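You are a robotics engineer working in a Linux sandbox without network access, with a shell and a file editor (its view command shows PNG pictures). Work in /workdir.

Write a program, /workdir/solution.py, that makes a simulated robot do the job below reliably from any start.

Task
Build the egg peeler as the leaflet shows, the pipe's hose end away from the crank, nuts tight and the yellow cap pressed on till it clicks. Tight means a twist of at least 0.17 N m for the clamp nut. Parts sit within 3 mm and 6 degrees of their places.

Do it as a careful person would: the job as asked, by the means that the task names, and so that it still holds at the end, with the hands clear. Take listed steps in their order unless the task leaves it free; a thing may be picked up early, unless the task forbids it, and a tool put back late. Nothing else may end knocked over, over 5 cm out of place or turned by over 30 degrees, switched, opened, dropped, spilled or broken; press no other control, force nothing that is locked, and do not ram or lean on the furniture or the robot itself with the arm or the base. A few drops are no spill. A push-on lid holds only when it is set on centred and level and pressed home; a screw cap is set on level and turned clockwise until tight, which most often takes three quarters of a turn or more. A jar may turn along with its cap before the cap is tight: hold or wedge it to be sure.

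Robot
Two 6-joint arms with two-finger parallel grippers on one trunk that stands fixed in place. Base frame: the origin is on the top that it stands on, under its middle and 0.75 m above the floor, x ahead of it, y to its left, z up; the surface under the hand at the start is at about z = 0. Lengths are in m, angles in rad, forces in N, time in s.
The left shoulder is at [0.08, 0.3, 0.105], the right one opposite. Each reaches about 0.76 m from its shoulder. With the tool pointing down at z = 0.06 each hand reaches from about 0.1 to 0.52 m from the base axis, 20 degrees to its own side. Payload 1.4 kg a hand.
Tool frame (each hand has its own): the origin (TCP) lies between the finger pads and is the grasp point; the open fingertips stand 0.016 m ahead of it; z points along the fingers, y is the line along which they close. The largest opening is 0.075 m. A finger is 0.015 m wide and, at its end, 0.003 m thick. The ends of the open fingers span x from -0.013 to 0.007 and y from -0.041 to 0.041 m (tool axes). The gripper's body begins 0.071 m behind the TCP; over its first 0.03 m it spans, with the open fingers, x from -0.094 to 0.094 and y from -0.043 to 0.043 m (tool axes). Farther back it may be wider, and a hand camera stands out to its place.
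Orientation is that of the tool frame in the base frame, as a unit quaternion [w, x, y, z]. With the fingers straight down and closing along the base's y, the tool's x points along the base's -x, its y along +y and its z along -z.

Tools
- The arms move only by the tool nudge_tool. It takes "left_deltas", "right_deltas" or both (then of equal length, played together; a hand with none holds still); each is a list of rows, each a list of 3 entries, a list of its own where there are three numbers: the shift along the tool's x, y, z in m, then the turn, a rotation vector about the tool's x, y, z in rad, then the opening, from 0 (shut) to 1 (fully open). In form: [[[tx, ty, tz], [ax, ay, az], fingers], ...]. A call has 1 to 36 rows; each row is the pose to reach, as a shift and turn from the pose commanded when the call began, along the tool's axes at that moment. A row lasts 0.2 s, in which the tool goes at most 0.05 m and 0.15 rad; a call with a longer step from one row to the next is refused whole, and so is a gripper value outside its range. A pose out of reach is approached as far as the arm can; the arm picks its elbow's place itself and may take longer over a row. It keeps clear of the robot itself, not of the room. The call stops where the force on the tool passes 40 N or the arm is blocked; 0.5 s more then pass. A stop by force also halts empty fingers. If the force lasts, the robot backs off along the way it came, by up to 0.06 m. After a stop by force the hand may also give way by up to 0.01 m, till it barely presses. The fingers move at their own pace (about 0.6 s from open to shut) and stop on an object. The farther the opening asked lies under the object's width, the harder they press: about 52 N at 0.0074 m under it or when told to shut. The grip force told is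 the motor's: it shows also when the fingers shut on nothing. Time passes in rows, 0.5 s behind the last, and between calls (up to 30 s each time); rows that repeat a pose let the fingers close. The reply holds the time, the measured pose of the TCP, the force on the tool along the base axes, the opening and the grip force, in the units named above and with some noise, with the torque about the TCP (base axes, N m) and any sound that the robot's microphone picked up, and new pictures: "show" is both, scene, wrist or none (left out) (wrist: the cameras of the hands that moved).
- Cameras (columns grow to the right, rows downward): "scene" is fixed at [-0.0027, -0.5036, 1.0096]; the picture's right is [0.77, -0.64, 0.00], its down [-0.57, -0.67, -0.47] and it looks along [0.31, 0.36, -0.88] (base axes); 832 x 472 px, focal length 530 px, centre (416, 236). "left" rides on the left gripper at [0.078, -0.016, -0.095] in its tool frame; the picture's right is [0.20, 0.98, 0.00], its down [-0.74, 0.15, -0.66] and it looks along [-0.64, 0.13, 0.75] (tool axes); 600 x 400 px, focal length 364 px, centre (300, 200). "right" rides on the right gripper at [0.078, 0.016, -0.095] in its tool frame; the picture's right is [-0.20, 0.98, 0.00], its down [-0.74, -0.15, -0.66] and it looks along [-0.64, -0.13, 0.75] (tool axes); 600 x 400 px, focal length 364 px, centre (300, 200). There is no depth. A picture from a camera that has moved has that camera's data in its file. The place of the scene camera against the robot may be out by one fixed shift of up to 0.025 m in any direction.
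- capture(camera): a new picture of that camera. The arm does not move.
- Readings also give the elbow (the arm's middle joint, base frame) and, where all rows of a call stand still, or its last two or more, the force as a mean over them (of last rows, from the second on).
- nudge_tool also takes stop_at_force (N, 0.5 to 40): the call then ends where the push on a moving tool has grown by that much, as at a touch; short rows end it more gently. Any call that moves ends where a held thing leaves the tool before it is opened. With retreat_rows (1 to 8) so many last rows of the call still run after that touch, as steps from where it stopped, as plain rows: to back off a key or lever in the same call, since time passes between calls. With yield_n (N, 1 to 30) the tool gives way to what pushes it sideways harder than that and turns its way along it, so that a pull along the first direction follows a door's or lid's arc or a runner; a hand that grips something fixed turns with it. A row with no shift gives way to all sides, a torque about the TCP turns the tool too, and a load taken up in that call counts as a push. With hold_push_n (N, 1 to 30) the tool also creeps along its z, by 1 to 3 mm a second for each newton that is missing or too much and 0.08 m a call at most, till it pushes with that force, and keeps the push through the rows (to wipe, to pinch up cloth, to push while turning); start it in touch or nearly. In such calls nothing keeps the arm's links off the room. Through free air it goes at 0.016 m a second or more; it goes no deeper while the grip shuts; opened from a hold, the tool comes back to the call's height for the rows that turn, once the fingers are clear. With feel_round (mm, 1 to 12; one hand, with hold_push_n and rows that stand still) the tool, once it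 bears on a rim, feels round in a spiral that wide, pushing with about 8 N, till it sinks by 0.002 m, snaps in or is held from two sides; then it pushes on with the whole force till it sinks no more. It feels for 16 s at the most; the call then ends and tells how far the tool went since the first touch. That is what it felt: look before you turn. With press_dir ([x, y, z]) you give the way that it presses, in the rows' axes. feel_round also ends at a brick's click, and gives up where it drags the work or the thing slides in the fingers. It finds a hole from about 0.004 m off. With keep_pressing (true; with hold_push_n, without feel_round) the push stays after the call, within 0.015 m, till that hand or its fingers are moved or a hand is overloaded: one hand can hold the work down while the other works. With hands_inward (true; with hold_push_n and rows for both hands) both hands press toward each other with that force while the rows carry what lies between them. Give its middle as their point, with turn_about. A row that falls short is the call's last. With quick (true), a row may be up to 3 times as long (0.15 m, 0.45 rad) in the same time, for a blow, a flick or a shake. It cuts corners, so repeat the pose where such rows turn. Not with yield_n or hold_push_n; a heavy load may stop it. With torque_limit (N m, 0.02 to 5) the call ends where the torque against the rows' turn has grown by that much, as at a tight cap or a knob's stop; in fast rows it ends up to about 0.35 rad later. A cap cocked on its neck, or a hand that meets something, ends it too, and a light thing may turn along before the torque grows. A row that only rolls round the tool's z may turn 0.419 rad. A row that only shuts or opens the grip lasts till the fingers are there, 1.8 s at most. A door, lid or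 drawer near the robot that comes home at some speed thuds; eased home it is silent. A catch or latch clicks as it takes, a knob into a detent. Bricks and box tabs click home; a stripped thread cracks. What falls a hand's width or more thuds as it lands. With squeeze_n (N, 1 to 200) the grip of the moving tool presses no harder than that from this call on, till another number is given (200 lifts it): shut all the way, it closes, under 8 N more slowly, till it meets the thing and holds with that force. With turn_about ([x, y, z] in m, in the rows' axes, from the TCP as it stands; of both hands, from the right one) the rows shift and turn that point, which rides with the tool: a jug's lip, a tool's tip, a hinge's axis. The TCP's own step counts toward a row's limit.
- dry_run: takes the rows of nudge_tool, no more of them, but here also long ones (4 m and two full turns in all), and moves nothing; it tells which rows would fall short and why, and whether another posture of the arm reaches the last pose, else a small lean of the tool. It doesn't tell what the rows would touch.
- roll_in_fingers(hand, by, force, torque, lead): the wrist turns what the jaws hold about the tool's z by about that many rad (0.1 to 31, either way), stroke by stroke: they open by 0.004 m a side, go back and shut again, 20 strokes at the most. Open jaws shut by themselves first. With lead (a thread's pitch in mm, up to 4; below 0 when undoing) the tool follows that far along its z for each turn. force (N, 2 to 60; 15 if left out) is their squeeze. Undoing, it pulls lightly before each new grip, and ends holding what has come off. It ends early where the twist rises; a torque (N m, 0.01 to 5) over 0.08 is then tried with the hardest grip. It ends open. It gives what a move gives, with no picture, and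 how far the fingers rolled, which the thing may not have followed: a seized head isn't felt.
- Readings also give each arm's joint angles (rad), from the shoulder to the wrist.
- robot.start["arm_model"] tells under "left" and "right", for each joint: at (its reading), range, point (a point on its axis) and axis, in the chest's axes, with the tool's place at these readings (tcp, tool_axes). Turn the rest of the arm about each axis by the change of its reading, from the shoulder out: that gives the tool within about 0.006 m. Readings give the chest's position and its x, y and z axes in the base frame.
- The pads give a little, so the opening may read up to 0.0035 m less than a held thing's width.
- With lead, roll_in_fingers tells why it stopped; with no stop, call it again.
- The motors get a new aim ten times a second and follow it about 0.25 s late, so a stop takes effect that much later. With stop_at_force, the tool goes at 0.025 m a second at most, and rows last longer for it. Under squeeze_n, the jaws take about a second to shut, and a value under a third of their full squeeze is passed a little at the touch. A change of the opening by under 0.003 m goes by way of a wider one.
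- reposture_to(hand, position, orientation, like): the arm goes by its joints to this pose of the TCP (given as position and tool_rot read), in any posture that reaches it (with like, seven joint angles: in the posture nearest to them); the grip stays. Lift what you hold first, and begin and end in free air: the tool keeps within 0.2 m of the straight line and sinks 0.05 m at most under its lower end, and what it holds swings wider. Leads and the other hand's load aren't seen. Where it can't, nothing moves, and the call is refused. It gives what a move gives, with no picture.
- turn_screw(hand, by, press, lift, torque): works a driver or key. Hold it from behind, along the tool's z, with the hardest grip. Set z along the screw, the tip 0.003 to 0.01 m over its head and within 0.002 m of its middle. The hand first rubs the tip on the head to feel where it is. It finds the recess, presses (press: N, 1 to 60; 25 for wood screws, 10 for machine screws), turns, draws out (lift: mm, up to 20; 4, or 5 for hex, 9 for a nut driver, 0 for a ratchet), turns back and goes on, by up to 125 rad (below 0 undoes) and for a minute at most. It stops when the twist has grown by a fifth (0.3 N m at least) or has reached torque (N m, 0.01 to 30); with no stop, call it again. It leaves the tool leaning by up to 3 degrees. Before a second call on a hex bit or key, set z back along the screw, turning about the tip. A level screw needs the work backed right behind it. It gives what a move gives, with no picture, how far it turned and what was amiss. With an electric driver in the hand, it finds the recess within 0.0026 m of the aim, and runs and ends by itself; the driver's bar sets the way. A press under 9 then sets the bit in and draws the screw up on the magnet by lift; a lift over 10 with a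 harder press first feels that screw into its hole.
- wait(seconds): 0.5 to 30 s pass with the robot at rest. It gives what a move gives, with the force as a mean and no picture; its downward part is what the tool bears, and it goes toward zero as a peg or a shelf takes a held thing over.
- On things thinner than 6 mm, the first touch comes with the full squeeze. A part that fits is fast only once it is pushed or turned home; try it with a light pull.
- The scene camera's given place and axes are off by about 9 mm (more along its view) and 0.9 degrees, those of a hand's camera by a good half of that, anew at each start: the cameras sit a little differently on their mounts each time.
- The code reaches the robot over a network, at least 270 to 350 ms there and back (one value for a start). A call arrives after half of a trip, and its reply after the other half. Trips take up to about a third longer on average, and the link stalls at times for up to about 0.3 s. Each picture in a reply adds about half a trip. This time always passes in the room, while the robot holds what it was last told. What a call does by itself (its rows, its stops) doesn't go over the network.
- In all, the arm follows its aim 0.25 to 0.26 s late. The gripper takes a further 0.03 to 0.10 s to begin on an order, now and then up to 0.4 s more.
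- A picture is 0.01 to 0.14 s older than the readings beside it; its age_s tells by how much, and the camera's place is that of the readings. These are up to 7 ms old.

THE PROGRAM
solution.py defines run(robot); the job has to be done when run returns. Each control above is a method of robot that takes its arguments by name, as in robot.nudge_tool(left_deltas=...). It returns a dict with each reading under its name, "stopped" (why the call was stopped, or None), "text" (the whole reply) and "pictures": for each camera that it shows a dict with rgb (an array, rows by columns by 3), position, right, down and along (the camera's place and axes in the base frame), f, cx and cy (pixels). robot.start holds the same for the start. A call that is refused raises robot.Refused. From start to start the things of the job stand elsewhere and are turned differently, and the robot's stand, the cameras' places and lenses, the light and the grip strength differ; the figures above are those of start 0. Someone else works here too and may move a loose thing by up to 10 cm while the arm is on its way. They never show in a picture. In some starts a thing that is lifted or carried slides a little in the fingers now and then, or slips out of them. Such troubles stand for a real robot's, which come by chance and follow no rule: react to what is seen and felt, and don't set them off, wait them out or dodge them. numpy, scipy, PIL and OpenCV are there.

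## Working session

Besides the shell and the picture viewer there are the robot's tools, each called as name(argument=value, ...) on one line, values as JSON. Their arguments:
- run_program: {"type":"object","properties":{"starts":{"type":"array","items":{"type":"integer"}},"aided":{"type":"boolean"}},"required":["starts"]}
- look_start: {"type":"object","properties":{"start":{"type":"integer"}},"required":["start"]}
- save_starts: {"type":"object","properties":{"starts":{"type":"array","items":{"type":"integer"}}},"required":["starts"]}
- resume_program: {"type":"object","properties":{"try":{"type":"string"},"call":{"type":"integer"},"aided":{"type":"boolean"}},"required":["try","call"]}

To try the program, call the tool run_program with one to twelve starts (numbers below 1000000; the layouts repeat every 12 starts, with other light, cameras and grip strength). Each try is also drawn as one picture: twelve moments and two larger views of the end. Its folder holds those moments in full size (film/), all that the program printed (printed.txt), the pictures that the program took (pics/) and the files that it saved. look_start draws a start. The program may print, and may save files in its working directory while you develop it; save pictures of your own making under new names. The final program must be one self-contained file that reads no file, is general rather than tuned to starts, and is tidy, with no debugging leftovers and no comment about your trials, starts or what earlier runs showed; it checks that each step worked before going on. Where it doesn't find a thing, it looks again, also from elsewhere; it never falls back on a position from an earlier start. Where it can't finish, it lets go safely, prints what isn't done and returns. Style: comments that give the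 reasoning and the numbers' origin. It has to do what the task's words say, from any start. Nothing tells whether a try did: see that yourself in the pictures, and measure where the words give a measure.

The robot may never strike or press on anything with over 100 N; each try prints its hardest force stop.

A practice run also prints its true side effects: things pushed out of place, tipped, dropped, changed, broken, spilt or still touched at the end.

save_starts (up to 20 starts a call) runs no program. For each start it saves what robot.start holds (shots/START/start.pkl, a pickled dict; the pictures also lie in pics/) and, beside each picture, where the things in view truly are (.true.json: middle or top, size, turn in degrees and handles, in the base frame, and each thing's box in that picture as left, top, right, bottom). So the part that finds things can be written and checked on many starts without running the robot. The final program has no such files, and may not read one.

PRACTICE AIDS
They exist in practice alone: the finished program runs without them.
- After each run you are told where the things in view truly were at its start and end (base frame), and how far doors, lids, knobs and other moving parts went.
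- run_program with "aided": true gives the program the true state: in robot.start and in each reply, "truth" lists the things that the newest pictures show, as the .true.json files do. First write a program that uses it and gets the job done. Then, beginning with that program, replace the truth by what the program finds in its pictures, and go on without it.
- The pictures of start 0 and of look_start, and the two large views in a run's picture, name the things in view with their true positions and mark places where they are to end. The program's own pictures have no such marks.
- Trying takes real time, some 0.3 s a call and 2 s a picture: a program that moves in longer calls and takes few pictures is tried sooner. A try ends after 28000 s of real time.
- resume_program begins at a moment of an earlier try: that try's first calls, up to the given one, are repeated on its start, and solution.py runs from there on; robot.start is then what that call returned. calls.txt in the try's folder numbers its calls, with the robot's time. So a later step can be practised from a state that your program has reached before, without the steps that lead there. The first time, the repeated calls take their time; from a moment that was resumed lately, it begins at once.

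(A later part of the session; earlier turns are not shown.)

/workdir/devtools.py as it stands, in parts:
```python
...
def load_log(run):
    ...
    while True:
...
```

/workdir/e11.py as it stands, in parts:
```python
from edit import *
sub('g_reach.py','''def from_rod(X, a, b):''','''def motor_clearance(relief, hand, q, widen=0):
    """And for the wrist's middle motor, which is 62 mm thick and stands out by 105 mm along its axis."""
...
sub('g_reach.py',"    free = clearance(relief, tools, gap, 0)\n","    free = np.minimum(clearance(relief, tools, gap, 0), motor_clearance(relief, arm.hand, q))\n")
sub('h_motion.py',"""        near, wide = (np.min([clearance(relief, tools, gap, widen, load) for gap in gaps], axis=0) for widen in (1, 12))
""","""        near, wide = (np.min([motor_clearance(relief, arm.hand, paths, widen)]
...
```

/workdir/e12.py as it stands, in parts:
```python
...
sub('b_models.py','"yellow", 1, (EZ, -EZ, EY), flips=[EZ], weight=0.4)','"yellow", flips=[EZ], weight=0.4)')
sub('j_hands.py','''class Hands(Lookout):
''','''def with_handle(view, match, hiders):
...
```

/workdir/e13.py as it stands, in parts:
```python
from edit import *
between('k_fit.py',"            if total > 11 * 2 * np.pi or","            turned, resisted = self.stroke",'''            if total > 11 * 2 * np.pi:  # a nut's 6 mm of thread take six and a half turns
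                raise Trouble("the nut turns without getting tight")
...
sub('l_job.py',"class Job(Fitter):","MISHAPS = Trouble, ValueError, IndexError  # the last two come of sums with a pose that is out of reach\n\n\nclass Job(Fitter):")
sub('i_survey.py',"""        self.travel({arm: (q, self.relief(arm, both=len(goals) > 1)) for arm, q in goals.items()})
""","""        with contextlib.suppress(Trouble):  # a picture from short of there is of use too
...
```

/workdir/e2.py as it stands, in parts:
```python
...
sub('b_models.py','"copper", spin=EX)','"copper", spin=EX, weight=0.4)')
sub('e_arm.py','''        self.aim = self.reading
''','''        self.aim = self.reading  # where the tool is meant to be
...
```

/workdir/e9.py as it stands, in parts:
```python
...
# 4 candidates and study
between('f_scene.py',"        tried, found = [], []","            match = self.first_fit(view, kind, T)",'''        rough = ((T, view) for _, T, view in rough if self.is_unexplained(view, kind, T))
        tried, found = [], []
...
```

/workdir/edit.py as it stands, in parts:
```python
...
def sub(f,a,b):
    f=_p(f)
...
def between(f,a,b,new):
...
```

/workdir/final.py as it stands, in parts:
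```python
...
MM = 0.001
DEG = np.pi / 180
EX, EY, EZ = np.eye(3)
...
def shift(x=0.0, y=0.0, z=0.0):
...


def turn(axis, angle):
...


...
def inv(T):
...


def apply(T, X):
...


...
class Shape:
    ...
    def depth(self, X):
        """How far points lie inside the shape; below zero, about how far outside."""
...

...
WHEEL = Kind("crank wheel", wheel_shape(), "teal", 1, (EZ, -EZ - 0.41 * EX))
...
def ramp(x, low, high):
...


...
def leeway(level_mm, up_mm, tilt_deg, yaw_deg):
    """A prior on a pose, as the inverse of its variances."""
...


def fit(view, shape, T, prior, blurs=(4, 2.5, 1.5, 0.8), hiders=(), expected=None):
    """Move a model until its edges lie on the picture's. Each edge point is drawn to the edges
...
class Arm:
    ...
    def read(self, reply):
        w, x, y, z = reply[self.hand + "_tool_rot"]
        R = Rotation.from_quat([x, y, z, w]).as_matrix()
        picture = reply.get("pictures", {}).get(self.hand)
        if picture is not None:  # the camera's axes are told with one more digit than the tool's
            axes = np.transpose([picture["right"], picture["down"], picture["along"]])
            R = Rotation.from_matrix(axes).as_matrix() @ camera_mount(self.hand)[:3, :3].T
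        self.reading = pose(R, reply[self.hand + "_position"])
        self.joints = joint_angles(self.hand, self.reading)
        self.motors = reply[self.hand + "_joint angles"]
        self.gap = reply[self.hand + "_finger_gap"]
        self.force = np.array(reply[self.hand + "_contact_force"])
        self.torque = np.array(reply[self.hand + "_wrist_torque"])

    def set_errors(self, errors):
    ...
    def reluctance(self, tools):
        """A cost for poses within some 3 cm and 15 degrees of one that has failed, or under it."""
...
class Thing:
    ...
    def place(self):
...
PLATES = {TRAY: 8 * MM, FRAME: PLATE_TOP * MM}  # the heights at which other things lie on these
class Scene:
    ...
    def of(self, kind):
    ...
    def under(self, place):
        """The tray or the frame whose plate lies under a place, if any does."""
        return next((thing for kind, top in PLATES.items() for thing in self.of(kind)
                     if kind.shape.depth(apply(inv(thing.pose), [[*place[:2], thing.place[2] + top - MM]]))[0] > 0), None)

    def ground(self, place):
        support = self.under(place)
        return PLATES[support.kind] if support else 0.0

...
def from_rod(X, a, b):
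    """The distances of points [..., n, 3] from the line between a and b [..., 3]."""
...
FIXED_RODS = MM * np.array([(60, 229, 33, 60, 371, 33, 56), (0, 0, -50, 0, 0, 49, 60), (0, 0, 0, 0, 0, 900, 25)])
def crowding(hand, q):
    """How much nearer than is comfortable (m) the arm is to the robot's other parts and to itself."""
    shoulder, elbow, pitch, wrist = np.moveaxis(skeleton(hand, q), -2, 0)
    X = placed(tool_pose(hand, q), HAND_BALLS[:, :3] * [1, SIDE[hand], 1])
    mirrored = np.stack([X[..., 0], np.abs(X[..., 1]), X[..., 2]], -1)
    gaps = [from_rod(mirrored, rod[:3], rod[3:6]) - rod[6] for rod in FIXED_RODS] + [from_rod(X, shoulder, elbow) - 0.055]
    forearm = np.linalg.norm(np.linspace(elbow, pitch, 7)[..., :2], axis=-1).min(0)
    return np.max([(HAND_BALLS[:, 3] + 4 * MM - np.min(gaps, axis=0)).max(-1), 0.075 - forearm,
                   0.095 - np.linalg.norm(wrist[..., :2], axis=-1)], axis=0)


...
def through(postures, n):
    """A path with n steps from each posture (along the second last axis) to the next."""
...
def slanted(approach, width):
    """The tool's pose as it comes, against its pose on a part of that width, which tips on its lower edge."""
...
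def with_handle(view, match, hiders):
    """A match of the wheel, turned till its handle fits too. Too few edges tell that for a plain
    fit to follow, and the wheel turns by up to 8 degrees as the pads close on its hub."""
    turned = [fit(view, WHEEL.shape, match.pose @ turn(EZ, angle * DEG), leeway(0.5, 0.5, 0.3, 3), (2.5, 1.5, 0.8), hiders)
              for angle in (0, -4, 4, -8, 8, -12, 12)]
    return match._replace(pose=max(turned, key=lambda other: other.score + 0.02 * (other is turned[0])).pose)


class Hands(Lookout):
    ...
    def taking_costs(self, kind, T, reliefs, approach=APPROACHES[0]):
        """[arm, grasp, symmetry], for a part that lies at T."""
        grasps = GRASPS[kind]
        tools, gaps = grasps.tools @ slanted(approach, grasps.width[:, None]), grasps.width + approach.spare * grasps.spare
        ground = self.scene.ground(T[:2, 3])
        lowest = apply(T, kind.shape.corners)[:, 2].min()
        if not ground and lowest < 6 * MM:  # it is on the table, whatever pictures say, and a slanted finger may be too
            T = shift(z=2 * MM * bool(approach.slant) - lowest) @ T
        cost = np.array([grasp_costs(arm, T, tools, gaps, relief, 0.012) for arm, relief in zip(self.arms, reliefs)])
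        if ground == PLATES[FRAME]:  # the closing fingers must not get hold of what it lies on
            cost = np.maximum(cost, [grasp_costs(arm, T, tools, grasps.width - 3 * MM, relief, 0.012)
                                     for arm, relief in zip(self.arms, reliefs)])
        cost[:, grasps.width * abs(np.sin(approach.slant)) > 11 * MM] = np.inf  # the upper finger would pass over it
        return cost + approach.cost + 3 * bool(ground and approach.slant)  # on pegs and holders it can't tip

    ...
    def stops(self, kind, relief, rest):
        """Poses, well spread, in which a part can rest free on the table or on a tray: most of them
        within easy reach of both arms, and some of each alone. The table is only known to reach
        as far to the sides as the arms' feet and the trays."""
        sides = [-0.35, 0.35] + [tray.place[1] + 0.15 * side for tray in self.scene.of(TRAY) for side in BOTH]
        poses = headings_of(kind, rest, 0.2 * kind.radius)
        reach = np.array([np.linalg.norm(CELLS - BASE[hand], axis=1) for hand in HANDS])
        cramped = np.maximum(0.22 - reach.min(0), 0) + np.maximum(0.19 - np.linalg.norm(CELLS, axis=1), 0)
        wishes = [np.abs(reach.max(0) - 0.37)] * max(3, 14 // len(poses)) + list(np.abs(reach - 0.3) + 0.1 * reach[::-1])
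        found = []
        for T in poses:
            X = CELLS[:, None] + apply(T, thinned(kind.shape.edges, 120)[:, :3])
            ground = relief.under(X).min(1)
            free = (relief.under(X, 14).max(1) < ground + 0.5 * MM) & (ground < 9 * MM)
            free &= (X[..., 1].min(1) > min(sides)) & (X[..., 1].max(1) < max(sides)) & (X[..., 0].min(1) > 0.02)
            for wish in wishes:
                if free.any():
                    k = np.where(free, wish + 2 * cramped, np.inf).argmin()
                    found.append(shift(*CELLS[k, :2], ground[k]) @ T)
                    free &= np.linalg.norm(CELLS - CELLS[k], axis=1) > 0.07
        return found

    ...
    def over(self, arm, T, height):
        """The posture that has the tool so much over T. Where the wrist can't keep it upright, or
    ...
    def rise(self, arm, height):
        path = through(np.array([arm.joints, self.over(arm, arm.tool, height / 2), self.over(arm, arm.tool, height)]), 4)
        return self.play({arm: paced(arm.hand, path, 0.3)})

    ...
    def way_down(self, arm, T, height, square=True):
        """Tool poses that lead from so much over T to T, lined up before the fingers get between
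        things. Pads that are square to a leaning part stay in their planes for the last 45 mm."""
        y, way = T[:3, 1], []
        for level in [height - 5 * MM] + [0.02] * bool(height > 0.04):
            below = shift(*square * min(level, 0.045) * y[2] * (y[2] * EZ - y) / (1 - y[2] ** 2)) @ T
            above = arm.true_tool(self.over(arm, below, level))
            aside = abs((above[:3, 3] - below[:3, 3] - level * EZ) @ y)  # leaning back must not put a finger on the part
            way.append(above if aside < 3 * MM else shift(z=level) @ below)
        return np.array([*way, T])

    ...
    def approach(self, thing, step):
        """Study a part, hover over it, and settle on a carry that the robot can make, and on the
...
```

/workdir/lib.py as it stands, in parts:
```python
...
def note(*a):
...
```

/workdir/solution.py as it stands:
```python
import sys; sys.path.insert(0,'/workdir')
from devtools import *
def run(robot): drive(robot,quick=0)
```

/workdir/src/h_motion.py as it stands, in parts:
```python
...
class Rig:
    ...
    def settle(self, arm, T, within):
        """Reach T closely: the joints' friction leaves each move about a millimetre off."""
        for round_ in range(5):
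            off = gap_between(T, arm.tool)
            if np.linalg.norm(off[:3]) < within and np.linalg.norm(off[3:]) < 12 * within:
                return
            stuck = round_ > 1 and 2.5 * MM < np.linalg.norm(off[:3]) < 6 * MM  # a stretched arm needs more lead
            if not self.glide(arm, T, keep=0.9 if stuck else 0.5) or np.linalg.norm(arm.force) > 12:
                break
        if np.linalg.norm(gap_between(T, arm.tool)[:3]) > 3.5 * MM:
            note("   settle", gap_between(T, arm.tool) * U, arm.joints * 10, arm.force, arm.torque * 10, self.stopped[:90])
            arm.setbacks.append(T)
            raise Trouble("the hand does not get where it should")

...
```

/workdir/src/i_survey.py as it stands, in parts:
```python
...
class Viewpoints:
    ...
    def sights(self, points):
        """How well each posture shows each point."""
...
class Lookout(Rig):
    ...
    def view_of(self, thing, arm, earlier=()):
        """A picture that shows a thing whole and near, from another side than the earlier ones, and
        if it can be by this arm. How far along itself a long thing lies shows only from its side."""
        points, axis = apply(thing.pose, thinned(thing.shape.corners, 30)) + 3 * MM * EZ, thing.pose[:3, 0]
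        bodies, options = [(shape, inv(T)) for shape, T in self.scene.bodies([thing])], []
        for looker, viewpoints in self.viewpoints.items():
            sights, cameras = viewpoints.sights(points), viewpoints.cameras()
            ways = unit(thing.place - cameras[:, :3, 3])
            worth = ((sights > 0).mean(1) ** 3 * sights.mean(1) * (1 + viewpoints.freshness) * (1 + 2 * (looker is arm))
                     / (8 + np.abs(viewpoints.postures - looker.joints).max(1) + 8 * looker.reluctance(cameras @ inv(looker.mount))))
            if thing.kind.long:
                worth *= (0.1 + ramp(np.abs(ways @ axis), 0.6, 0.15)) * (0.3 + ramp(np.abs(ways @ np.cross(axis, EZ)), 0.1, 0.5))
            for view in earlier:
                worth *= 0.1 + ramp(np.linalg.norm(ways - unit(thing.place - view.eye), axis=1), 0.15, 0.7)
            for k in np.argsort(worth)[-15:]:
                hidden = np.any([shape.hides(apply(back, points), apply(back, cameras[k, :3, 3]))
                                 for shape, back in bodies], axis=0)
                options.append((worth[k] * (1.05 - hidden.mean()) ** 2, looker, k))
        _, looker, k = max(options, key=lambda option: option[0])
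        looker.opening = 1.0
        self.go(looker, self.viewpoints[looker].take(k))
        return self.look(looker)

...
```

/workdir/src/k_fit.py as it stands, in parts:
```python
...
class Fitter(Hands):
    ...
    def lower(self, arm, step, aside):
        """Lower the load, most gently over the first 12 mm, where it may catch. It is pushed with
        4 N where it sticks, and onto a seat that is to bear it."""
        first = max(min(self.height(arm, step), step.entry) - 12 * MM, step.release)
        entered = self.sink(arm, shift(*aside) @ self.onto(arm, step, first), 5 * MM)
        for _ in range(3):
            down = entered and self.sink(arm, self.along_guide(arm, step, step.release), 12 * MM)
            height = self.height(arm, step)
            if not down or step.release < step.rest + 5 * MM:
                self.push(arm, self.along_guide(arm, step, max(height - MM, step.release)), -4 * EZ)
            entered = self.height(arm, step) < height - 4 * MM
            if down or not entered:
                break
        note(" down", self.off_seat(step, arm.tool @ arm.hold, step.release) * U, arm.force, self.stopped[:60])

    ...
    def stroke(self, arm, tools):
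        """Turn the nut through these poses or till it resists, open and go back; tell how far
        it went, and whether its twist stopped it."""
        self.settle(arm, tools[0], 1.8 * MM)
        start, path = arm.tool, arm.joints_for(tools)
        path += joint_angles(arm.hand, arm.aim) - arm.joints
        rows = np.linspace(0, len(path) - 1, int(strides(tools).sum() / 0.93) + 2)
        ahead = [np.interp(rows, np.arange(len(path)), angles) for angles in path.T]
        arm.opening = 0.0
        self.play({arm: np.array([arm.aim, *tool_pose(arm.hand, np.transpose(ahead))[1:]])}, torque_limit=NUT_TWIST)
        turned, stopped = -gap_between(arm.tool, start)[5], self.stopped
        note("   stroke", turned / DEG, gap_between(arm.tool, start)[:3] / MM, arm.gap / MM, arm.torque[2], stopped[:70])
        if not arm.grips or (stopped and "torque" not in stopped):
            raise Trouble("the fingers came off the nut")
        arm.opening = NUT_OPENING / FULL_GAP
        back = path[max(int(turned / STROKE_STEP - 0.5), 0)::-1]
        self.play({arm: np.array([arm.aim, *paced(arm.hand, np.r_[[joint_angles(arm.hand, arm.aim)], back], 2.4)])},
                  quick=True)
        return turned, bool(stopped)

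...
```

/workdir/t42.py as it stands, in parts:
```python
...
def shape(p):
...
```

```bash
cd /workdir; cat > e14.py <<'EOF'
from edit import *
between('f_scene.py',"        return next((thing for kind, top in PLATES.items()","\n    def ground",'''        for kind, top in PLATES.items():
            for thing in self.of(kind):
                if kind.shape.depth(apply(inv(thing.pose), [[*place[:2], thing.place[2] + top - MM]]))[0] > 0:
                    return thing
        return None
''')
sub('g_reach.py',"for rod in FIXED_RODS] + [from_rod(X, shoulder, elbow) - 0.055]\n","for rod in FIXED_RODS]\n    gaps.append(from_rod(X, shoulder, elbow) - 0.055)  # its own upper arm\n")
between('i_survey.py',"            worth = ((sights > 0).mean(1) ** 3 * sights.mean(1) * (1 + viewpoints.freshness)","            for view in earlier:",'''            effort = 8 + np.abs(viewpoints.postures - looker.joints).max(1)
            effort += 8 * looker.reluctance(cameras @ inv(looker.mount))
            worth = (sights > 0).mean(1) ** 3 * sights.mean(1) * (1 + viewpoints.freshness) / effort
            worth *= 1 + 2 * (looker is arm)
            if thing.kind.long:
                worth *= 0.1 + ramp(np.abs(ways @ axis), 0.6, 0.15)
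                worth *= 0.3 + ramp(np.abs(ways @ np.cross(axis, EZ)), 0.1, 0.5)
''')
sub('j_hands.py',"    turned = [fit(view, WHEEL.shape, match.pose @ turn(EZ, angle * DEG), leeway(0.5, 0.5, 0.3, 3), (2.5, 1.5, 0.8), hiders)",
"    prior = leeway(0.5, 0.5, 0.3, 3)\n    turned = [fit(view, WHEEL.shape, match.pose @ turn(EZ, angle * DEG), prior, (2.5, 1.5, 0.8), hiders)")
sub('j_hands.py',"        tools, gaps = grasps.tools @ slanted(approach, grasps.width[:, None]), grasps.width + approach.spare * grasps.spare\n",
"        tools = grasps.tools @ slanted(approach, grasps.width[:, None])\n        gaps = grasps.width + approach.spare * grasps.spare\n")
sub('j_hands.py',"len(poses)) + list(np.abs(reach - 0.3) + 0.1 * reach[::-1])\n","len(poses))\n        wishes += list(np.abs(reach - 0.3) + 0.1 * reach[::-1])\n")
sub('j_hands.py',"through(np.array([arm.joints, self.over(arm, arm.tool, height / 2), self.over(arm, arm.tool, height)]), 4)","through(np.array([arm.joints] + [self.over(arm, arm.tool, share * height) for share in (0.5, 1)]), 4)")
sub('j_hands.py',"""@ y)  # leaning back must not put a finger on the part
            way.append(above if aside < 3 * MM else shift(z=level) @ below)
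""","""@ y)
            way.append(above if aside < 3 * MM else shift(z=level) @ below)  # else a finger would land on the part
""")
sub('e_arm.py','''        self.torque = np.array(reply[self.hand + "_wrist_torque"])\n''','''        note(torque=np.array(reply[self.hand + "_wrist_torque"]))\n''')
sub('e_arm.py','''        note(torque=np.array(reply[self.hand + "_wrist_torque"]))\n''','')
sub('h_motion.py',"arm.force, arm.torque * 10, ","arm.force, ")
sub('k_fit.py',"arm.torque[2], ","")
EOF
python e14.py; python build.py; (python mock.py q 7 > m1.txt 2>&1 &); python mock.py q 4; cat m1.txt; python -c "
import time; t=time.time(); import final; print(time.time()-t)"; cp solution.py dev_solution.py; cp final.py solution.py
```

```text
UNUSED local outline eye
UNUSED local hides eye
UNDEFINED set()
2776 lines
== 4 lack ['clamp nut', 'spindle cap']
panL3 bloL1 bloL4> bloR0 rolL0 rolL5 claR0 claL2 nutR2 tr135.0 nutL2 tr135.0 nutL2 tl82.5 nutR3 tr75.0 guaR0 guaR1 spaR1 wheR5> wheL1 capL1 pipL1 | t 1472 calls 669 cpu 70
== 7 lack ['spindle cap']
panL0 bloL0 bloL1 rolL0 rolL5 claL0 nutL2 tl135.0 nutL2 tl112.5 nutL3 tl67.5 nutR3 tl135.0 guaR1 guaL3 spaL0 wheR4> wheL1 capL1 pipL0 | t 1370 calls 636 cpu 65
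3.9335336685180664
```

run_program(starts=[100,101,106,107])

```text
start 100: the program ran to its end; ended at 2917 s after 1139 calls; force stops 0; side effects: none; picture: runs/036_start100/film.png
truly, at the start (base frame, m): peeler frame middle [0.384, 0.002, 0.053], turned 107.0 degrees; shell pan middle [0.19, 0.279, 0.019], turned 111.0 degrees; bearing block middle [0.345, 0.471, 0.013], turned 87.0 degrees; bearing block middle [0.318, 0.248, 0.021], turned 0.0 degrees; drive roller middle [0.369, 0.308, 0.026], turned -90.0 degrees; idle roller middle [0.424, 0.319, 0.026], turned -90.0 degrees; spray pipe middle [0.481, 0.313, 0.028], turned -90.0 degrees; bearing clamp middle [0.185, -0.292, 0.032], turned 3.0 degrees; side guard middle [0.435, -0.27, 0.031], turned -90.0 degrees; bearing clamp middle [0.111, -0.471, 0.032], turned 164.0 degrees; side guard middle [0.49, -0.27, 0.031], turned -90.0 degrees; spacer middle [0.599, -0.247, 0.013], turned 178.0 degrees; crank wheel middle [0.409, -0.442, 0.028], turned 166.0 degrees; clamp nut middle [0.325, -0.23, 0.015], turned 145.0 degrees; clamp nut middle [0.245, 0.039, 0.007], turned -159.0 degrees; clamp nut middle [0.216, -0.496, 0.007], turned 178.0 degrees
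truly, at the end (base frame, m): peeler frame middle [0.383, 0.001, 0.053], turned 107.0 degrees; shell pan middle [0.394, -0.035, 0.03], turned 108.0 degrees; bearing block middle [0.369, 0.045, 0.063], turned 107.0 degrees; bearing block middle [0.42, -0.118, 0.063], turned 107.0 degrees; drive roller middle [0.402, -0.019, 0.063], turned 107.0 degrees; idle roller middle [0.381, -0.037, 0.063], turned 107.0 degrees; spray pipe middle [0.398, -0.05, 0.132], turned 107.0 degrees; bearing clamp middle [0.369, 0.044, 0.108], turned 107.0 degrees; side guard middle [0.428, -0.027, 0.081], turned -72.0 degrees; bearing clamp middle [0.42, -0.118, 0.108], turned -74.0 degrees; side guard middle [0.361, -0.047, 0.081], turned -73.0 degrees; clamp nut middle [0.465, -0.104, 0.093], turned 68.0 degrees; clamp nut middle [0.414, 0.058, 0.093], turned 15.0 degrees; clamp nut middle [0.325, 0.03, 0.093], turned 125.0 degrees; clamp nut middle [0.375, -0.132, 0.093], turned 54.0 degrees; folded yellow t-shirt middle [0.242, -0.73, 0.031], turned -89.0 degrees

start 101: the program ran to its end; ended at 2874 s after 1020 calls; force stops 0; side effects: none; picture: runs/036_start101/film.png
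truly, at the start (base frame, m): peeler frame middle [0.33, -0.005, 0.053], turned -90.0 degrees; shell pan middle [0.16, 0.235, 0.014], turned -97.0 degrees; bearing block middle [0.196, 0.401, 0.018], turned -127.0 degrees; bearing block middle [0.115, -0.018, 0.013], turned -24.0 degrees; drive roller middle [0.369, 0.308, 0.026], turned -90.0 degrees; idle roller middle [0.424, 0.319, 0.026], turned -90.0 degrees; spray pipe middle [0.312, 0.331, 0.018], turned 93.0 degrees; bearing clamp middle [0.469, -0.077, 0.032], turned 126.0 degrees; side guard middle [0.435, -0.27, 0.031], turned -90.0 degrees; bearing clamp middle [0.321, -0.252, 0.04], turned -168.0 degrees; side guard middle [0.49, -0.27, 0.031], turned -90.0 degrees; spacer middle [0.52, -0.26, 0.021], turned -66.0 degrees; crank wheel middle [0.414, -0.422, 0.028], turned 44.0 degrees; clamp nut middle [0.216, -0.071, 0.007], turned -114.0 degrees; clamp nut middle [0.117, -0.437, 0.007], turned -35.0 degrees; clamp nut middle [0.173, -0.108, 0.007], turned 95.0 degrees
truly, at the end (base frame, m): peeler frame middle [0.33, -0.005, 0.053], turned -89.0 degrees; shell pan middle [0.329, 0.036, 0.03], turned 91.0 degrees; bearing block middle [0.328, 0.121, 0.063], turned 90.0 degrees; bearing block middle [0.33, -0.049, 0.063], turned -89.0 degrees; drive roller middle [0.316, 0.022, 0.063], turned -89.0 degrees; idle roller middle [0.342, 0.034, 0.063], turned -89.0 degrees; spray pipe middle [0.329, 0.049, 0.132], turned -89.0 degrees; bearing clamp middle [0.329, 0.12, 0.108], turned 90.0 degrees; side guard middle [0.294, 0.035, 0.081], turned 91.0 degrees; bearing clamp middle [0.331, -0.049, 0.108], turned 91.0 degrees; side guard middle [0.364, 0.036, 0.081], turned -90.0 degrees; crank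 wheel middle [0.318, -0.118, 0.094], turned -90.0 degrees; clamp nut middle [0.282, 0.12, 0.093], turned -119.0 degrees; clamp nut middle [0.377, -0.049, 0.093], turned -39.0 degrees; clamp nut middle [0.376, 0.121, 0.093], turned -32.0 degrees; clamp nut middle [0.283, -0.05, 0.093], turned -133.0 degrees

start 106: the program ran to its end; ended at 2301 s after 888 calls; force stops 0; side effects: none; picture: runs/036_start106/film.png
truly, at the start (base frame, m): peeler frame middle [0.307, -0.017, 0.053], turned -93.0 degrees; shell pan middle [0.234, 0.449, 0.021], turned -76.0 degrees; bearing block middle [0.319, 0.43, 0.021], turned -166.0 degrees; bearing block middle [0.438, -0.028, 0.013], turned 10.0 degrees; drive roller middle [0.369, 0.308, 0.026], turned -90.0 degrees; idle roller middle [0.424, 0.319, 0.026], turned -90.0 degrees; spray pipe middle [0.5, -0.025, 0.01], turned 86.0 degrees; bearing clamp middle [0.188, -0.063, 0.032], turned -7.0 degrees; side guard middle [0.435, -0.27, 0.031], turned -90.0 degrees; bearing clamp middle [0.291, -0.278, 0.04], turned 179.0 degrees; side guard middle [0.49, -0.27, 0.031], turned -90.0 degrees; crank wheel middle [0.406, -0.467, 0.025], turned -12.0 degrees; clamp nut middle [0.189, -0.382, 0.007], turned 176.0 degrees; clamp nut middle [0.322, -0.437, 0.015], turned 176.0 degrees; clamp nut middle [0.118, -0.172, 0.007], turned 99.0 degrees; clamp nut middle [0.186, -0.453, 0.007], turned 24.0 degrees
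truly, at the end (base frame, m): peeler frame middle [0.306, -0.017, 0.053], turned -94.0 degrees; shell pan middle [0.308, 0.023, 0.03], turned 86.0 degrees; bearing block middle [0.313, 0.108, 0.063], turned 86.0 degrees; bearing block middle [0.303, -0.062, 0.063], turned -93.0 degrees; drive roller middle [0.294, 0.01, 0.063], turned -94.0 degrees; idle roller middle [0.321, 0.019, 0.063], turned -94.0 degrees; spray pipe middle [0.31, 0.037, 0.132], turned -94.0 degrees; bearing clamp middle [0.315, 0.107, 0.108], turned 86.0 degrees; side guard middle [0.344, 0.021, 0.081], turned -94.0 degrees; bearing clamp middle [0.303, -0.062, 0.108], turned -94.0 degrees; side guard middle [0.274, 0.025, 0.081], turned -94.0 degrees; crank wheel middle [0.287, -0.129, 0.094], turned -94.0 degrees; clamp nut middle [0.257, -0.059, 0.093], turned 19.0 degrees; clamp nut middle [0.267, 0.111, 0.093], turned 50.0 degrees; clamp nut middle [0.35, -0.065, 0.093], turned -3.0 degrees; clamp nut middle [0.361, 0.105, 0.093], turned -137.0 degrees

start 107: the program ran to its end; ended at 2737 s after 1056 calls; force stops 0; side effects: none; picture: runs/036_start107/film.png
truly, at the start (base frame, m): peeler frame middle [0.358, 0.14, 0.053], turned 172.0 degrees; shell pan middle [0.255, 0.45, 0.022], turned -90.0 degrees; bearing block middle [0.148, 0.413, 0.013], turned 5.0 degrees; bearing block middle [0.318, 0.348, 0.021], turned 0.0 degrees; drive roller middle [0.369, 0.408, 0.026], turned -90.0 degrees; idle roller middle [0.424, 0.419, 0.026], turned -90.0 degrees; spray pipe middle [0.481, 0.413, 0.028], turned -90.0 degrees; side guard middle [0.435, -0.17, 0.031], turned -90.0 degrees; side guard middle [0.49, -0.17, 0.031], turned -90.0 degrees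; spacer middle [0.14, 0.101, 0.013], turned 121.0 degrees; crank wheel middle [0.409, -0.312, 0.028], turned 65.0 degrees; clamp nut middle [0.271, -0.263, 0.015], turned -158.0 degrees; clamp nut middle [0.27, -0.398, 0.007], turned 92.0 degrees; clamp nut middle [0.219, -0.057, 0.007], turned -70.0 degrees; clamp nut middle [0.229, 0.023, 0.007], turned -17.0 degrees; spindle cap middle [0.209, -0.233, 0.012], turned -118.0 degrees
truly, at the end (base frame, m): peeler frame middle [0.358, 0.14, 0.053], turned 172.0 degrees; shell pan middle [0.398, 0.135, 0.03], turned 173.0 degrees; bearing block middle [0.312, 0.147, 0.063], turned 172.0 degrees; bearing block middle [0.481, 0.124, 0.063], turned -8.0 degrees; drive roller middle [0.385, 0.15, 0.063], turned 172.0 degrees; idle roller middle [0.391, 0.123, 0.063], turned 172.0 degrees; spray pipe middle [0.41, 0.133, 0.132], turned 172.0 degrees; bearing clamp middle [0.482, 0.122, 0.108], turned -9.0 degrees; side guard middle [0.402, 0.17, 0.081], turned -7.0 degrees; bearing clamp middle [0.312, 0.147, 0.108], turned 172.0 degrees; side guard middle [0.393, 0.1, 0.081], turned 172.0 degrees; crank wheel middle [0.247, 0.169, 0.094], turned 172.0 degrees; clamp nut middle [0.475, 0.077, 0.093], turned -118.0 degrees; clamp nut middle [0.307, 0.1, 0.093], turned 32.0 degrees; clamp nut middle [0.488, 0.17, 0.093], turned 29.0 degrees; clamp nut middle [0.32, 0.193, 0.093], turned -151.0 degrees
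```

```bash
cd /workdir; ls runs/036_start100 | head; cat runs/036_start*/printed.txt | head; tail -3 runs/036_start100/calls.txt | cut -c1-200; ls runs/036_start100/pics | tail -4; cat > ends.py <<'EOF'
import re,sys,numpy as np
NOM={'shell pan':[(-40,0,30)],'bearing block':[(-125,0,63),(45,0,63)],'drive roller':[(-26,-13,62.5)],'idle roller':[(-36.5,13,62.5)],'spray pipe':[(-55.05,0,132)],'bearing clamp':[(-125,0,108),(45,0,108)],'side guard':[(-40,35,81.3),(-40,-35,81.3)],'spacer':[(113,-13,61)],'crank wheel':[(113,-13,94)],'spindle cap':[(113,-13,104)],'clamp nut':[(x,y,93) for x in (-125,45) for y in (-47,47)]}
def check(name,T):
    f=[t for t in T if t[0]=='peeler frame'][0]; a=np.radians(f[2]); R=np.array([[np.cos(a),-np.sin(a),0],[np.sin(a),np.cos(a),0],[0,0,1]]); o=np.r_[f[1][:2],0]
    # the nuts sit on the studs: they refine the frame's rounded pose
    P=[(t[1],min(NOM[t[0]],key=lambda n:np.linalg.norm((t[1]-o)@R-n))) for t in T if t[0]=='clamp nut' and t[1][2]>80]+[(f[1],(0,0,53))]
    A=np.array([p[0][:2] for p in P]); B=np.array([p[1][:2] for p in P],float)
    if len(P)>2:
        dA,dB=A-A.mean(0),B-B.mean(0); a=np.arctan2((dB[:,0]*dA[:,1]-dB[:,1]*dA[:,0]).sum(),(dA*dB).sum()); R=np.array([[np.cos(a),-np.sin(a),0],[np.sin(a),np.cos(a),0],[0,0,1]]); o=np.r_[A.mean(0)-R[:2,:2]@B.mean(0),0]
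    out=[]; worst=0
    for n,c,y in T:
        if n in NOM:
            d=min(((c-o)@R-m for m in NOM[n]),key=np.linalg.norm); ang=(y-np.degrees(a)+180)%360-180
            if n in('shell pan','bearing block','bearing clamp','side guard'): ang=(ang+90)%180-90
            if n in('clamp nut','spacer','spindle cap'): ang=0
            worst=max(worst,np.linalg.norm(d))
            if np.linalg.norm(d)>1.4 or abs(ang)>2 or n=='spray pipe': out.append(f'{n.split()[-1] if "roller" not in n else n.split()[0]}({d[0]:.1f},{d[1]:.1f},{d[2]:.1f};{ang:.0f}d)')
    print(name,'n',sum(t[0] in NOM for t in T),'worst %.1f'%worst,' '.join(out),'| unlisted',[n for n in NOM if sum(t[0]==n for t in T)<len(NOM[n])])
def parse(s): return [(n.strip(),np.array(eval(c))*1000,float(y)) for n,c,y in re.findall(r'([a-z ]+) middle (\[[^\]]*\]), turned (-?[\d.]+)',s)]
if __name__=='__main__':
    for l in open(sys.argv[1]):
        if l.strip(): check(l.split(':')[0],parse(l.split(':',1)[1]))
EOF
cat > ends036.txt <<'EOF'
100: peeler frame middle [0.383, 0.001, 0.053], turned 107.0 degrees; shell pan middle [0.394, -0.035, 0.03], turned 108.0 degrees; bearing block middle [0.369, 0.045, 0.063], turned 107.0 degrees; bearing block middle [0.42, -0.118, 0.063], turned 107.0 degrees; drive roller middle [0.402, -0.019, 0.063], turned 107.0 degrees; idle roller middle [0.381, -0.037, 0.063], turned 107.0 degrees; spray pipe middle [0.398, -0.05, 0.132], turned 107.0 degrees; bearing clamp middle [0.369, 0.044, 0.108], turned 107.0 degrees; side guard middle [0.428, -0.027, 0.081], turned -72.0 degrees; bearing clamp middle [0.42, -0.118, 0.108], turned -74.0 degrees; side guard middle [0.361, -0.047, 0.081], turned -73.0 degrees; clamp nut middle [0.465, -0.104, 0.093], turned 68.0 degrees; clamp nut middle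 [0.414, 0.058, 0.093], turned 15.0 degrees; clamp nut middle [0.325, 0.03, 0.093], turned 125.0 degrees; clamp nut middle [0.375, -0.132, 0.093], turned 54.0 degrees
101: peeler frame middle [0.33, -0.005, 0.053], turned -89.0 degrees; shell pan middle [0.329, 0.036, 0.03], turned 91.0 degrees; bearing block middle [0.328, 0.121, 0.063], turned 90.0 degrees; bearing block middle [0.33, -0.049, 0.063], turned -89.0 degrees; drive roller middle [0.316, 0.022, 0.063], turned -89.0 degrees; idle roller middle [0.342, 0.034, 0.063], turned -89.0 degrees; spray pipe middle [0.329, 0.049, 0.132], turned -89.0 degrees; bearing clamp middle [0.329, 0.12, 0.108], turned 90.0 degrees; side guard middle [0.294, 0.035, 0.081], turned 91.0 degrees; bearing clamp middle [0.331, -0.049, 0.108], turned 91.0 degrees; side guard middle [0.364, 0.036, 0.081], turned -90.0 degrees; crank wheel middle [0.318, -0.118, 0.094], turned -90.0 degrees; clamp nut middle [0.282, 0.12, 0.093], turned -119.0 degrees; clamp nut middle [0.377, -0.049, 0.093], turned -39.0 degrees; clamp nut middle [0.376, 0.121, 0.093], turned -32.0 degrees; clamp nut middle [0.283, -0.05, 0.093], turned -133.0 degrees
106: peeler frame middle [0.306, -0.017, 0.053], turned -94.0 degrees; shell pan middle [0.308, 0.023, 0.03], turned 86.0 degrees; bearing block middle [0.313, 0.108, 0.063], turned 86.0 degrees; bearing block middle [0.303, -0.062, 0.063], turned -93.0 degrees; drive roller middle [0.294, 0.01, 0.063], turned -94.0 degrees; idle roller middle [0.321, 0.019, 0.063], turned -94.0 degrees; spray pipe middle [0.31, 0.037, 0.132], turned -94.0 degrees; bearing clamp middle [0.315, 0.107, 0.108], turned 86.0 degrees; side guard middle [0.344, 0.021, 0.081], turned -94.0 degrees; bearing clamp middle [0.303, -0.062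, 0.108], turned -94.0 degrees; side guard middle [0.274, 0.025, 0.081], turned -94.0 degrees; crank wheel middle [0.287, -0.129, 0.094], turned -94.0 degrees; clamp nut middle [0.257, -0.059, 0.093], turned 19.0 degrees; clamp nut middle [0.267, 0.111, 0.093], turned 50.0 degrees; clamp nut middle [0.35, -0.065, 0.093], turned -3.0 degrees; clamp nut middle [0.361, 0.105, 0.093], turned -137.0 degrees
107: peeler frame middle [0.358, 0.14, 0.053], turned 172.0 degrees; shell pan middle [0.398, 0.135, 0.03], turned 173.0 degrees; bearing block middle [0.312, 0.147, 0.063], turned 172.0 degrees; bearing block middle [0.481, 0.124, 0.063], turned -8.0 degrees; drive roller middle [0.385, 0.15, 0.063], turned 172.0 degrees; idle roller middle [0.391, 0.123, 0.063], turned 172.0 degrees; spray pipe middle [0.41, 0.133, 0.132], turned 172.0 degrees; bearing clamp middle [0.482, 0.122, 0.108], turned -9.0 degrees; side guard middle [0.402, 0.17, 0.081], turned -7.0 degrees; bearing clamp middle [0.312, 0.147, 0.108], turned 172.0 degrees; side guard middle [0.393, 0.1, 0.081], turned 172.0 degrees; crank wheel middle [0.247, 0.169, 0.094], turned 172.0 degrees; clamp nut middle [0.475, 0.077, 0.093], turned -118.0 degrees; clamp nut middle [0.307, 0.1, 0.093], turned 32.0 degrees; clamp nut middle [0.488, 0.17, 0.093], turned 29.0 degrees; clamp nut middle [0.32, 0.193, 0.093], turned -151.0 degrees
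EOF
python ends.py ends036.txt; python - <<'EOF'
from devtools import *
import ends
for d in sorted(glob.glob('runs/03[2-5]_start*')):
    L=load_log(d[5:]); r=[r for r in L[1:] if any('frame' in t['name'] for t in r.get('truth',[]))][-1]
    T=[(t['name'],np.array(t['centre'])*1000,t['yaw']) for t in r['truth']]
    if any(t[0]=='spray pipe' and t[1][2]>120 for t in T): ends.check(d[5:],T)
print([ (t['name'],t['size']) for t in r['truth']])
EOF
```

```text
calls.txt
film
film.png
pics
printed.txt
solution.py
1137 2910.2 s nudge_tool
1138 2911.2 s nudge_tool
1139 2916.7 s nudge_tool
982_right.json
982_right.png
986_right.json
986_right.png
100 n 14 worst 2.2 pan(2.2,0.1,0.0;1d) pipe(1.7,0.8,0.0;-0d) | unlisted ['spacer', 'crank wheel', 'spindle cap']
101 n 15 worst 2.1 idle(-2.0,-0.6,0.5;1d) pipe(1.4,-0.4,0.0;1d) | unlisted ['spacer', 'spindle cap']
106 n 15 worst 1.3 pipe(1.0,0.4,0.0;-0d) | unlisted ['spacer', 'spindle cap']
107 n 15 worst 2.4 block(1.4,-0.3,0.0;-0d) idle(1.3,-0.3,0.5;-0d) pipe(2.4,0.2,0.0;-0d) clamp(1.4,-0.3,0.0;-0d) | unlisted ['spacer', 'spindle cap']
032_start28 n 15 worst 5.0 idle(2.9,0.4,0.5;1d) pipe(2.0,1.7,0.0;1d) guard(-1.3,0.5,-0.3;1d) clamp(-0.4,1.4,0.0;-0d) guard(-1.3,0.7,-0.3;1d) nut(0.2,0.3,5.0;0d) nut(-0.1,0.0,5.0;0d) nut(0.1,0.0,5.0;0d) | unlisted ['spindle cap', 'clamp nut']
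032_start5 n 15 worst 5.0 pan(-2.0,-1.0,0.0;0d) pipe(-1.0,-1.0,0.0;0d) wheel(0.0,-1.0,0.0;5d) nut(0.0,0.0,5.0;0d) nut(0.0,0.0,5.0;0d) nut(0.0,0.0,5.0;0d) nut(0.0,0.0,5.0;0d) | unlisted ['spacer', 'spindle cap']
033_start22 n 15 worst 1.4 block(1.0,-1.0,0.0;0d) drive(-0.4,-1.3,0.5;0d) pipe(-0.3,1.0,0.0;-1d) wheel(-0.2,-0.1,0.0;3d) | unlisted ['spindle cap', 'clamp nut']
033_start23 n 15 worst 1.4 pipe(0.4,0.3,0.0;-0d) wheel(0.8,0.5,0.0;7d) | unlisted ['spindle cap', 'clamp nut']
034_start12 n 15 worst 2.5 drive(-1.2,-2.1,0.5;0d) idle(1.4,-0.6,0.5;0d) pipe(-0.2,-1.1,0.0;0d) | unlisted ['spindle cap', 'clamp nut']
034_start14 n 15 worst 2.6 pan(-2.5,-0.9,0.0;-0d) drive(2.0,-1.0,0.5;-0d) pipe(0.3,-0.0,0.0;1d) | unlisted ['spindle cap', 'clamp nut']
034_start27 n 15 worst 2.0 drive(-1.8,0.7,0.5;0d) pipe(1.9,-0.7,0.0;0d) wheel(-0.5,0.7,0.0;-7d) | unlisted ['spindle cap', 'clamp nut']
034_start32 n 15 worst 1.6 pipe(-1.1,-1.2,0.0;0d) | unlisted ['spindle cap', 'clamp nut']
035_start13 n 15 worst 1.6 idle(-1.4,0.4,0.5;-0d) pipe(-1.0,-0.5,0.0;-0d) wheel(-0.1,-0.3,0.0;8d) | unlisted ['spacer', 'spindle cap']
035_start18 n 15 worst 2.1 pan(1.9,0.7,0.0;0d) drive(-1.9,0.7,0.5;0d) pipe(-1.4,-0.2,0.0;0d) | unlisted ['spindle cap', 'clamp nut']
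035_start19 n 15 worst 2.3 pan(-1.2,-0.8,0.0;1d) drive(-2.0,1.2,0.5;-0d) pipe(-0.1,0.3,0.0;-0d) wheel(0.3,-0.5,0.0;5d) | unlisted ['spindle cap', 'clamp nut']
035_start21 n 15 worst 2.0 pan(2.0,0.0,0.0;0d) block(1.0,-1.0,0.0;0d) pipe(0.0,-1.0,0.0;0d) | unlisted ['spindle cap', 'clamp nut']
[('peeler frame', [0.3, 0.13, 0.105]), ('shell pan', [0.144, 0.054, 0.028]), ('bearing block', [0.022, 0.116, 0.026]), ('bearing block', [0.022, 0.116, 0.026]), ('drive roller', [0.226, 0.024, 0.024]), ('idle roller', [0.205, 0.024, 0.024]), ('spray pipe', [0.218, 0.019, 0.019]), ('bearing clamp', [0.022, 0.116, 0.064]), ('side guard', [0.137, 0.004, 0.042]), ('bearing clamp', [0.022, 0.116, 0.064]), ('side guard', [0.137, 0.004, 0.042]), ('spacer', [0.022, 0.022, 0.026]), ('crank wheel', [0.08, 0.08, 0.04]), ('clamp nut', [0.023, 0.023, 0.014]), ('clamp nut', [0.023, 0.023, 0.014]), ('clamp nut', [0.023, 0.023, 0.014])]
```

```bash
cd /workdir; cmp final.py solution.py && echo same; ls runs | tail -8; ls runs/036_start100; ls runs/036_start100/pics | sort -n | tail -8; cat ends.py
```

```text
same
035_start13
035_start18
035_start19
035_start21
036_start100
036_start101
036_start106
036_start107
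calls.txt
film
film.png
pics
printed.txt
solution.py
1182_left.json
1182_left.png
1188_left.json
1188_left.png
1195_left.json
1195_left.png
1203_right.json
1203_right.png
import re,sys,numpy as np
NOM={'shell pan':[(-40,0,30)],'bearing block':[(-125,0,63),(45,0,63)],'drive roller':[(-26,-13,62.5)],'idle roller':[(-36.5,13,62.5)],'spray pipe':[(-55.05,0,132)],'bearing clamp':[(-125,0,108),(45,0,108)],'side guard':[(-40,35,81.3),(-40,-35,81.3)],'spacer':[(113,-13,61)],'crank wheel':[(113,-13,94)],'spindle cap':[(113,-13,104)],'clamp nut':[(x,y,93) for x in (-125,45) for y in (-47,47)]}
def check(name,T):
    f=[t for t in T if t[0]=='peeler frame'][0]; a=np.radians(f[2]); R=np.array([[np.cos(a),-np.sin(a),0],[np.sin(a),np.cos(a),0],[0,0,1]]); o=np.r_[f[1][:2],0]
    # the nuts sit on the studs: they refine the frame's rounded pose
    P=[(t[1],min(NOM[t[0]],key=lambda n:np.linalg.norm((t[1]-o)@R-n))) for t in T if t[0]=='clamp nut' and t[1][2]>80]+[(f[1],(0,0,53))]
    A=np.array([p[0][:2] for p in P]); B=np.array([p[1][:2] for p in P],float)
    if len(P)>2:
        dA,dB=A-A.mean(0),B-B.mean(0); a=np.arctan2((dB[:,0]*dA[:,1]-dB[:,1]*dA[:,0]).sum(),(dA*dB).sum()); R=np.array([[np.cos(a),-np.sin(a),0],[np.sin(a),np.cos(a),0],[0,0,1]]); o=np.r_[A.mean(0)-R[:2,:2]@B.mean(0),0]
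    out=[]; worst=0
    for n,c,y in T:
        if n in NOM:
            d=min(((c-o)@R-m for m in NOM[n]),key=np.linalg.norm); ang=(y-np.degrees(a)+180)%360-180
            if n in('shell pan','bearing block','bearing clamp','side guard'): ang=(ang+90)%180-90
            if n in('clamp nut','spacer','spindle cap'): ang=0
            worst=max(worst,np.linalg.norm(d))
            if np.linalg.norm(d)>1.4 or abs(ang)>2 or n=='spray pipe': out.append(f'{n.split()[-1] if "roller" not in n else n.split()[0]}({d[0]:.1f},{d[1]:.1f},{d[2]:.1f};{ang:.0f}d)')
    print(name,'n',sum(t[0] in NOM for t in T),'worst %.1f'%worst,' '.join(out),'| unlisted',[n for n in NOM if sum(t[0]==n for t in T)<len(NOM[n])])
def parse(s): return [(n.strip(),np.array(eval(c))*1000,float(y)) for n,c,y in re.findall(r'([a-z ]+) middle (\[[^\]]*\]), turned (-?[\d.]+)',s)]
if __name__=='__main__':
    for l in open(sys.argv[1]):
        if l.strip(): check(l.split(':')[0],parse(l.split(':',1)[1]))
```

View /workdir/runs/036_start100/film.png

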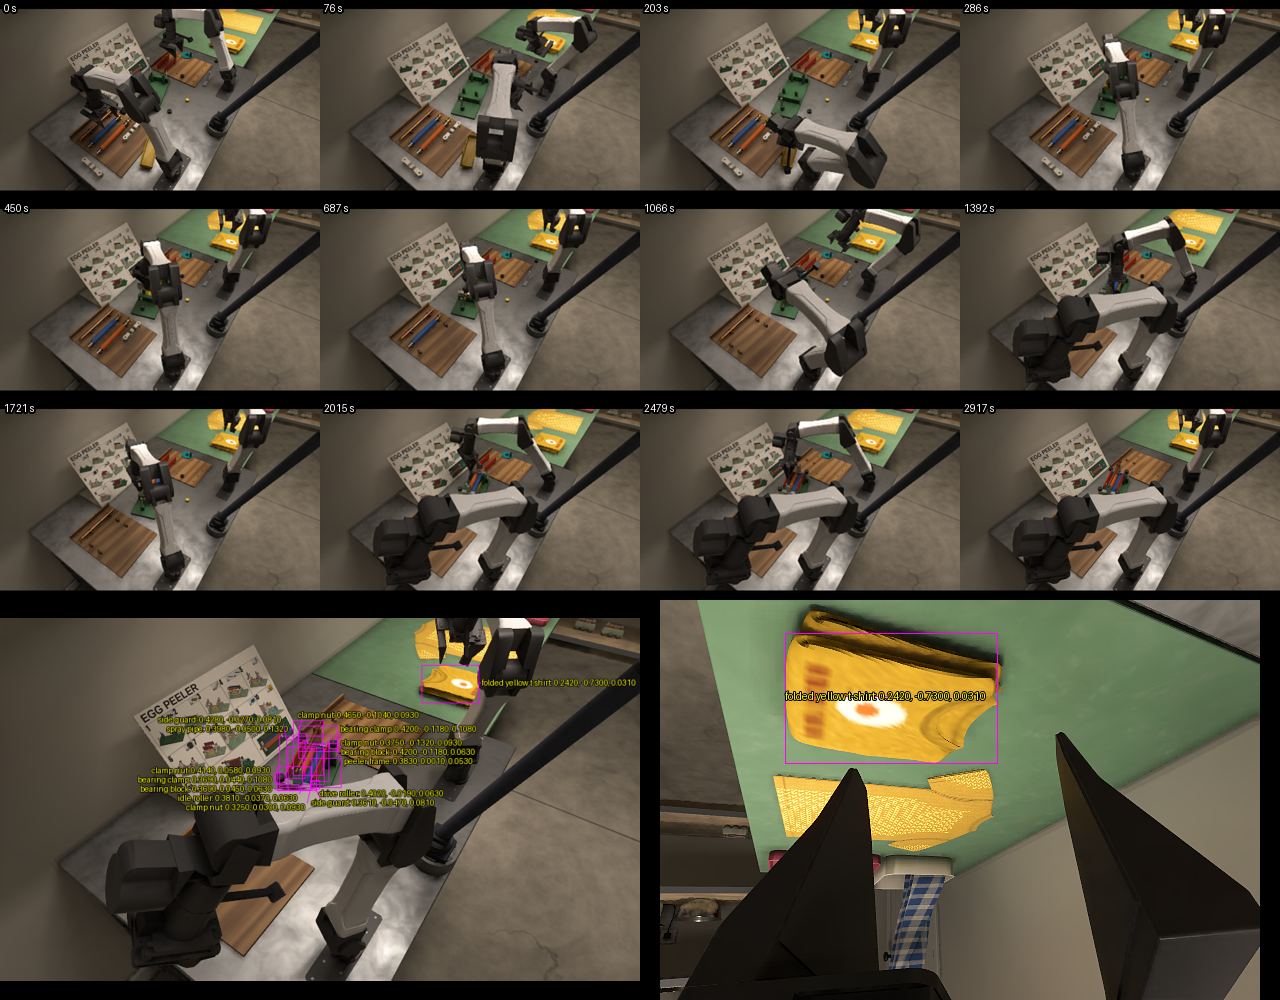

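```bash
cd /workdir; for s in 100 101 106 107; do ls runs/036_start$s/film; ls runs/036_start$s/pics | grep png | sort -n | tail -6; tail -3 runs/036_start$s/calls.txt | cut -c1-200; done
```

```text
00_0s.png
01_76s.png
02_203s.png
03_286s.png
04_450s.png
05_687s.png
06_1066s.png
07_1392s.png
08_1721s.png
09_2015s.png
10_2479s.png
11_2917s.png
1169_left.png
1179_left.png
1182_left.png
1188_left.png
1195_left.png
1203_right.png
1137 2910.2 s nudge_tool
1138 2911.2 s nudge_tool
1139 2916.7 s nudge_tool
00_0s.png
01_77s.png
02_195s.png
03_322s.png
04_457s.png
05_707s.png
06_965s.png
07_1395s.png
08_1631s.png
09_2019s.png
10_2359s.png
11_2874s.png
1051_left.png
1055_left.png
1062_left.png
1064_left.png
1075_left.png
1081_left.png
1018 2866.8 s reposture_to
1019 2867.8 s nudge_tool
1020 2873.4 s nudge_tool
00_0s.png
01_72s.png
02_156s.png
03_247s.png
04_384s.png
05_537s.png
06_828s.png
07_1087s.png
08_1346s.png
09_1666s.png
10_1952s.png
11_2301s.png
918_left.png
923_left.png
933_left.png
936_left.png
944_left.png
950_left.png
886 2294.4 s reposture_to
887 2295.4 s nudge_tool
888 2301.1 s nudge_tool
00_0s.png
01_78s.png
02_168s.png
03_291s.png
04_450s.png
05_692s.png
06_945s.png
07_1297s.png
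08_1601s.png
09_1970s.png
10_2311s.png
11_2737s.png
1088_left.png
1092_left.png
1099_left.png
1102_left.png
1113_left.png
1119_left.png
1054 2729.3 s reposture_to
1055 2730.3 s nudge_tool
1056 2736.4 s nudge_tool
```

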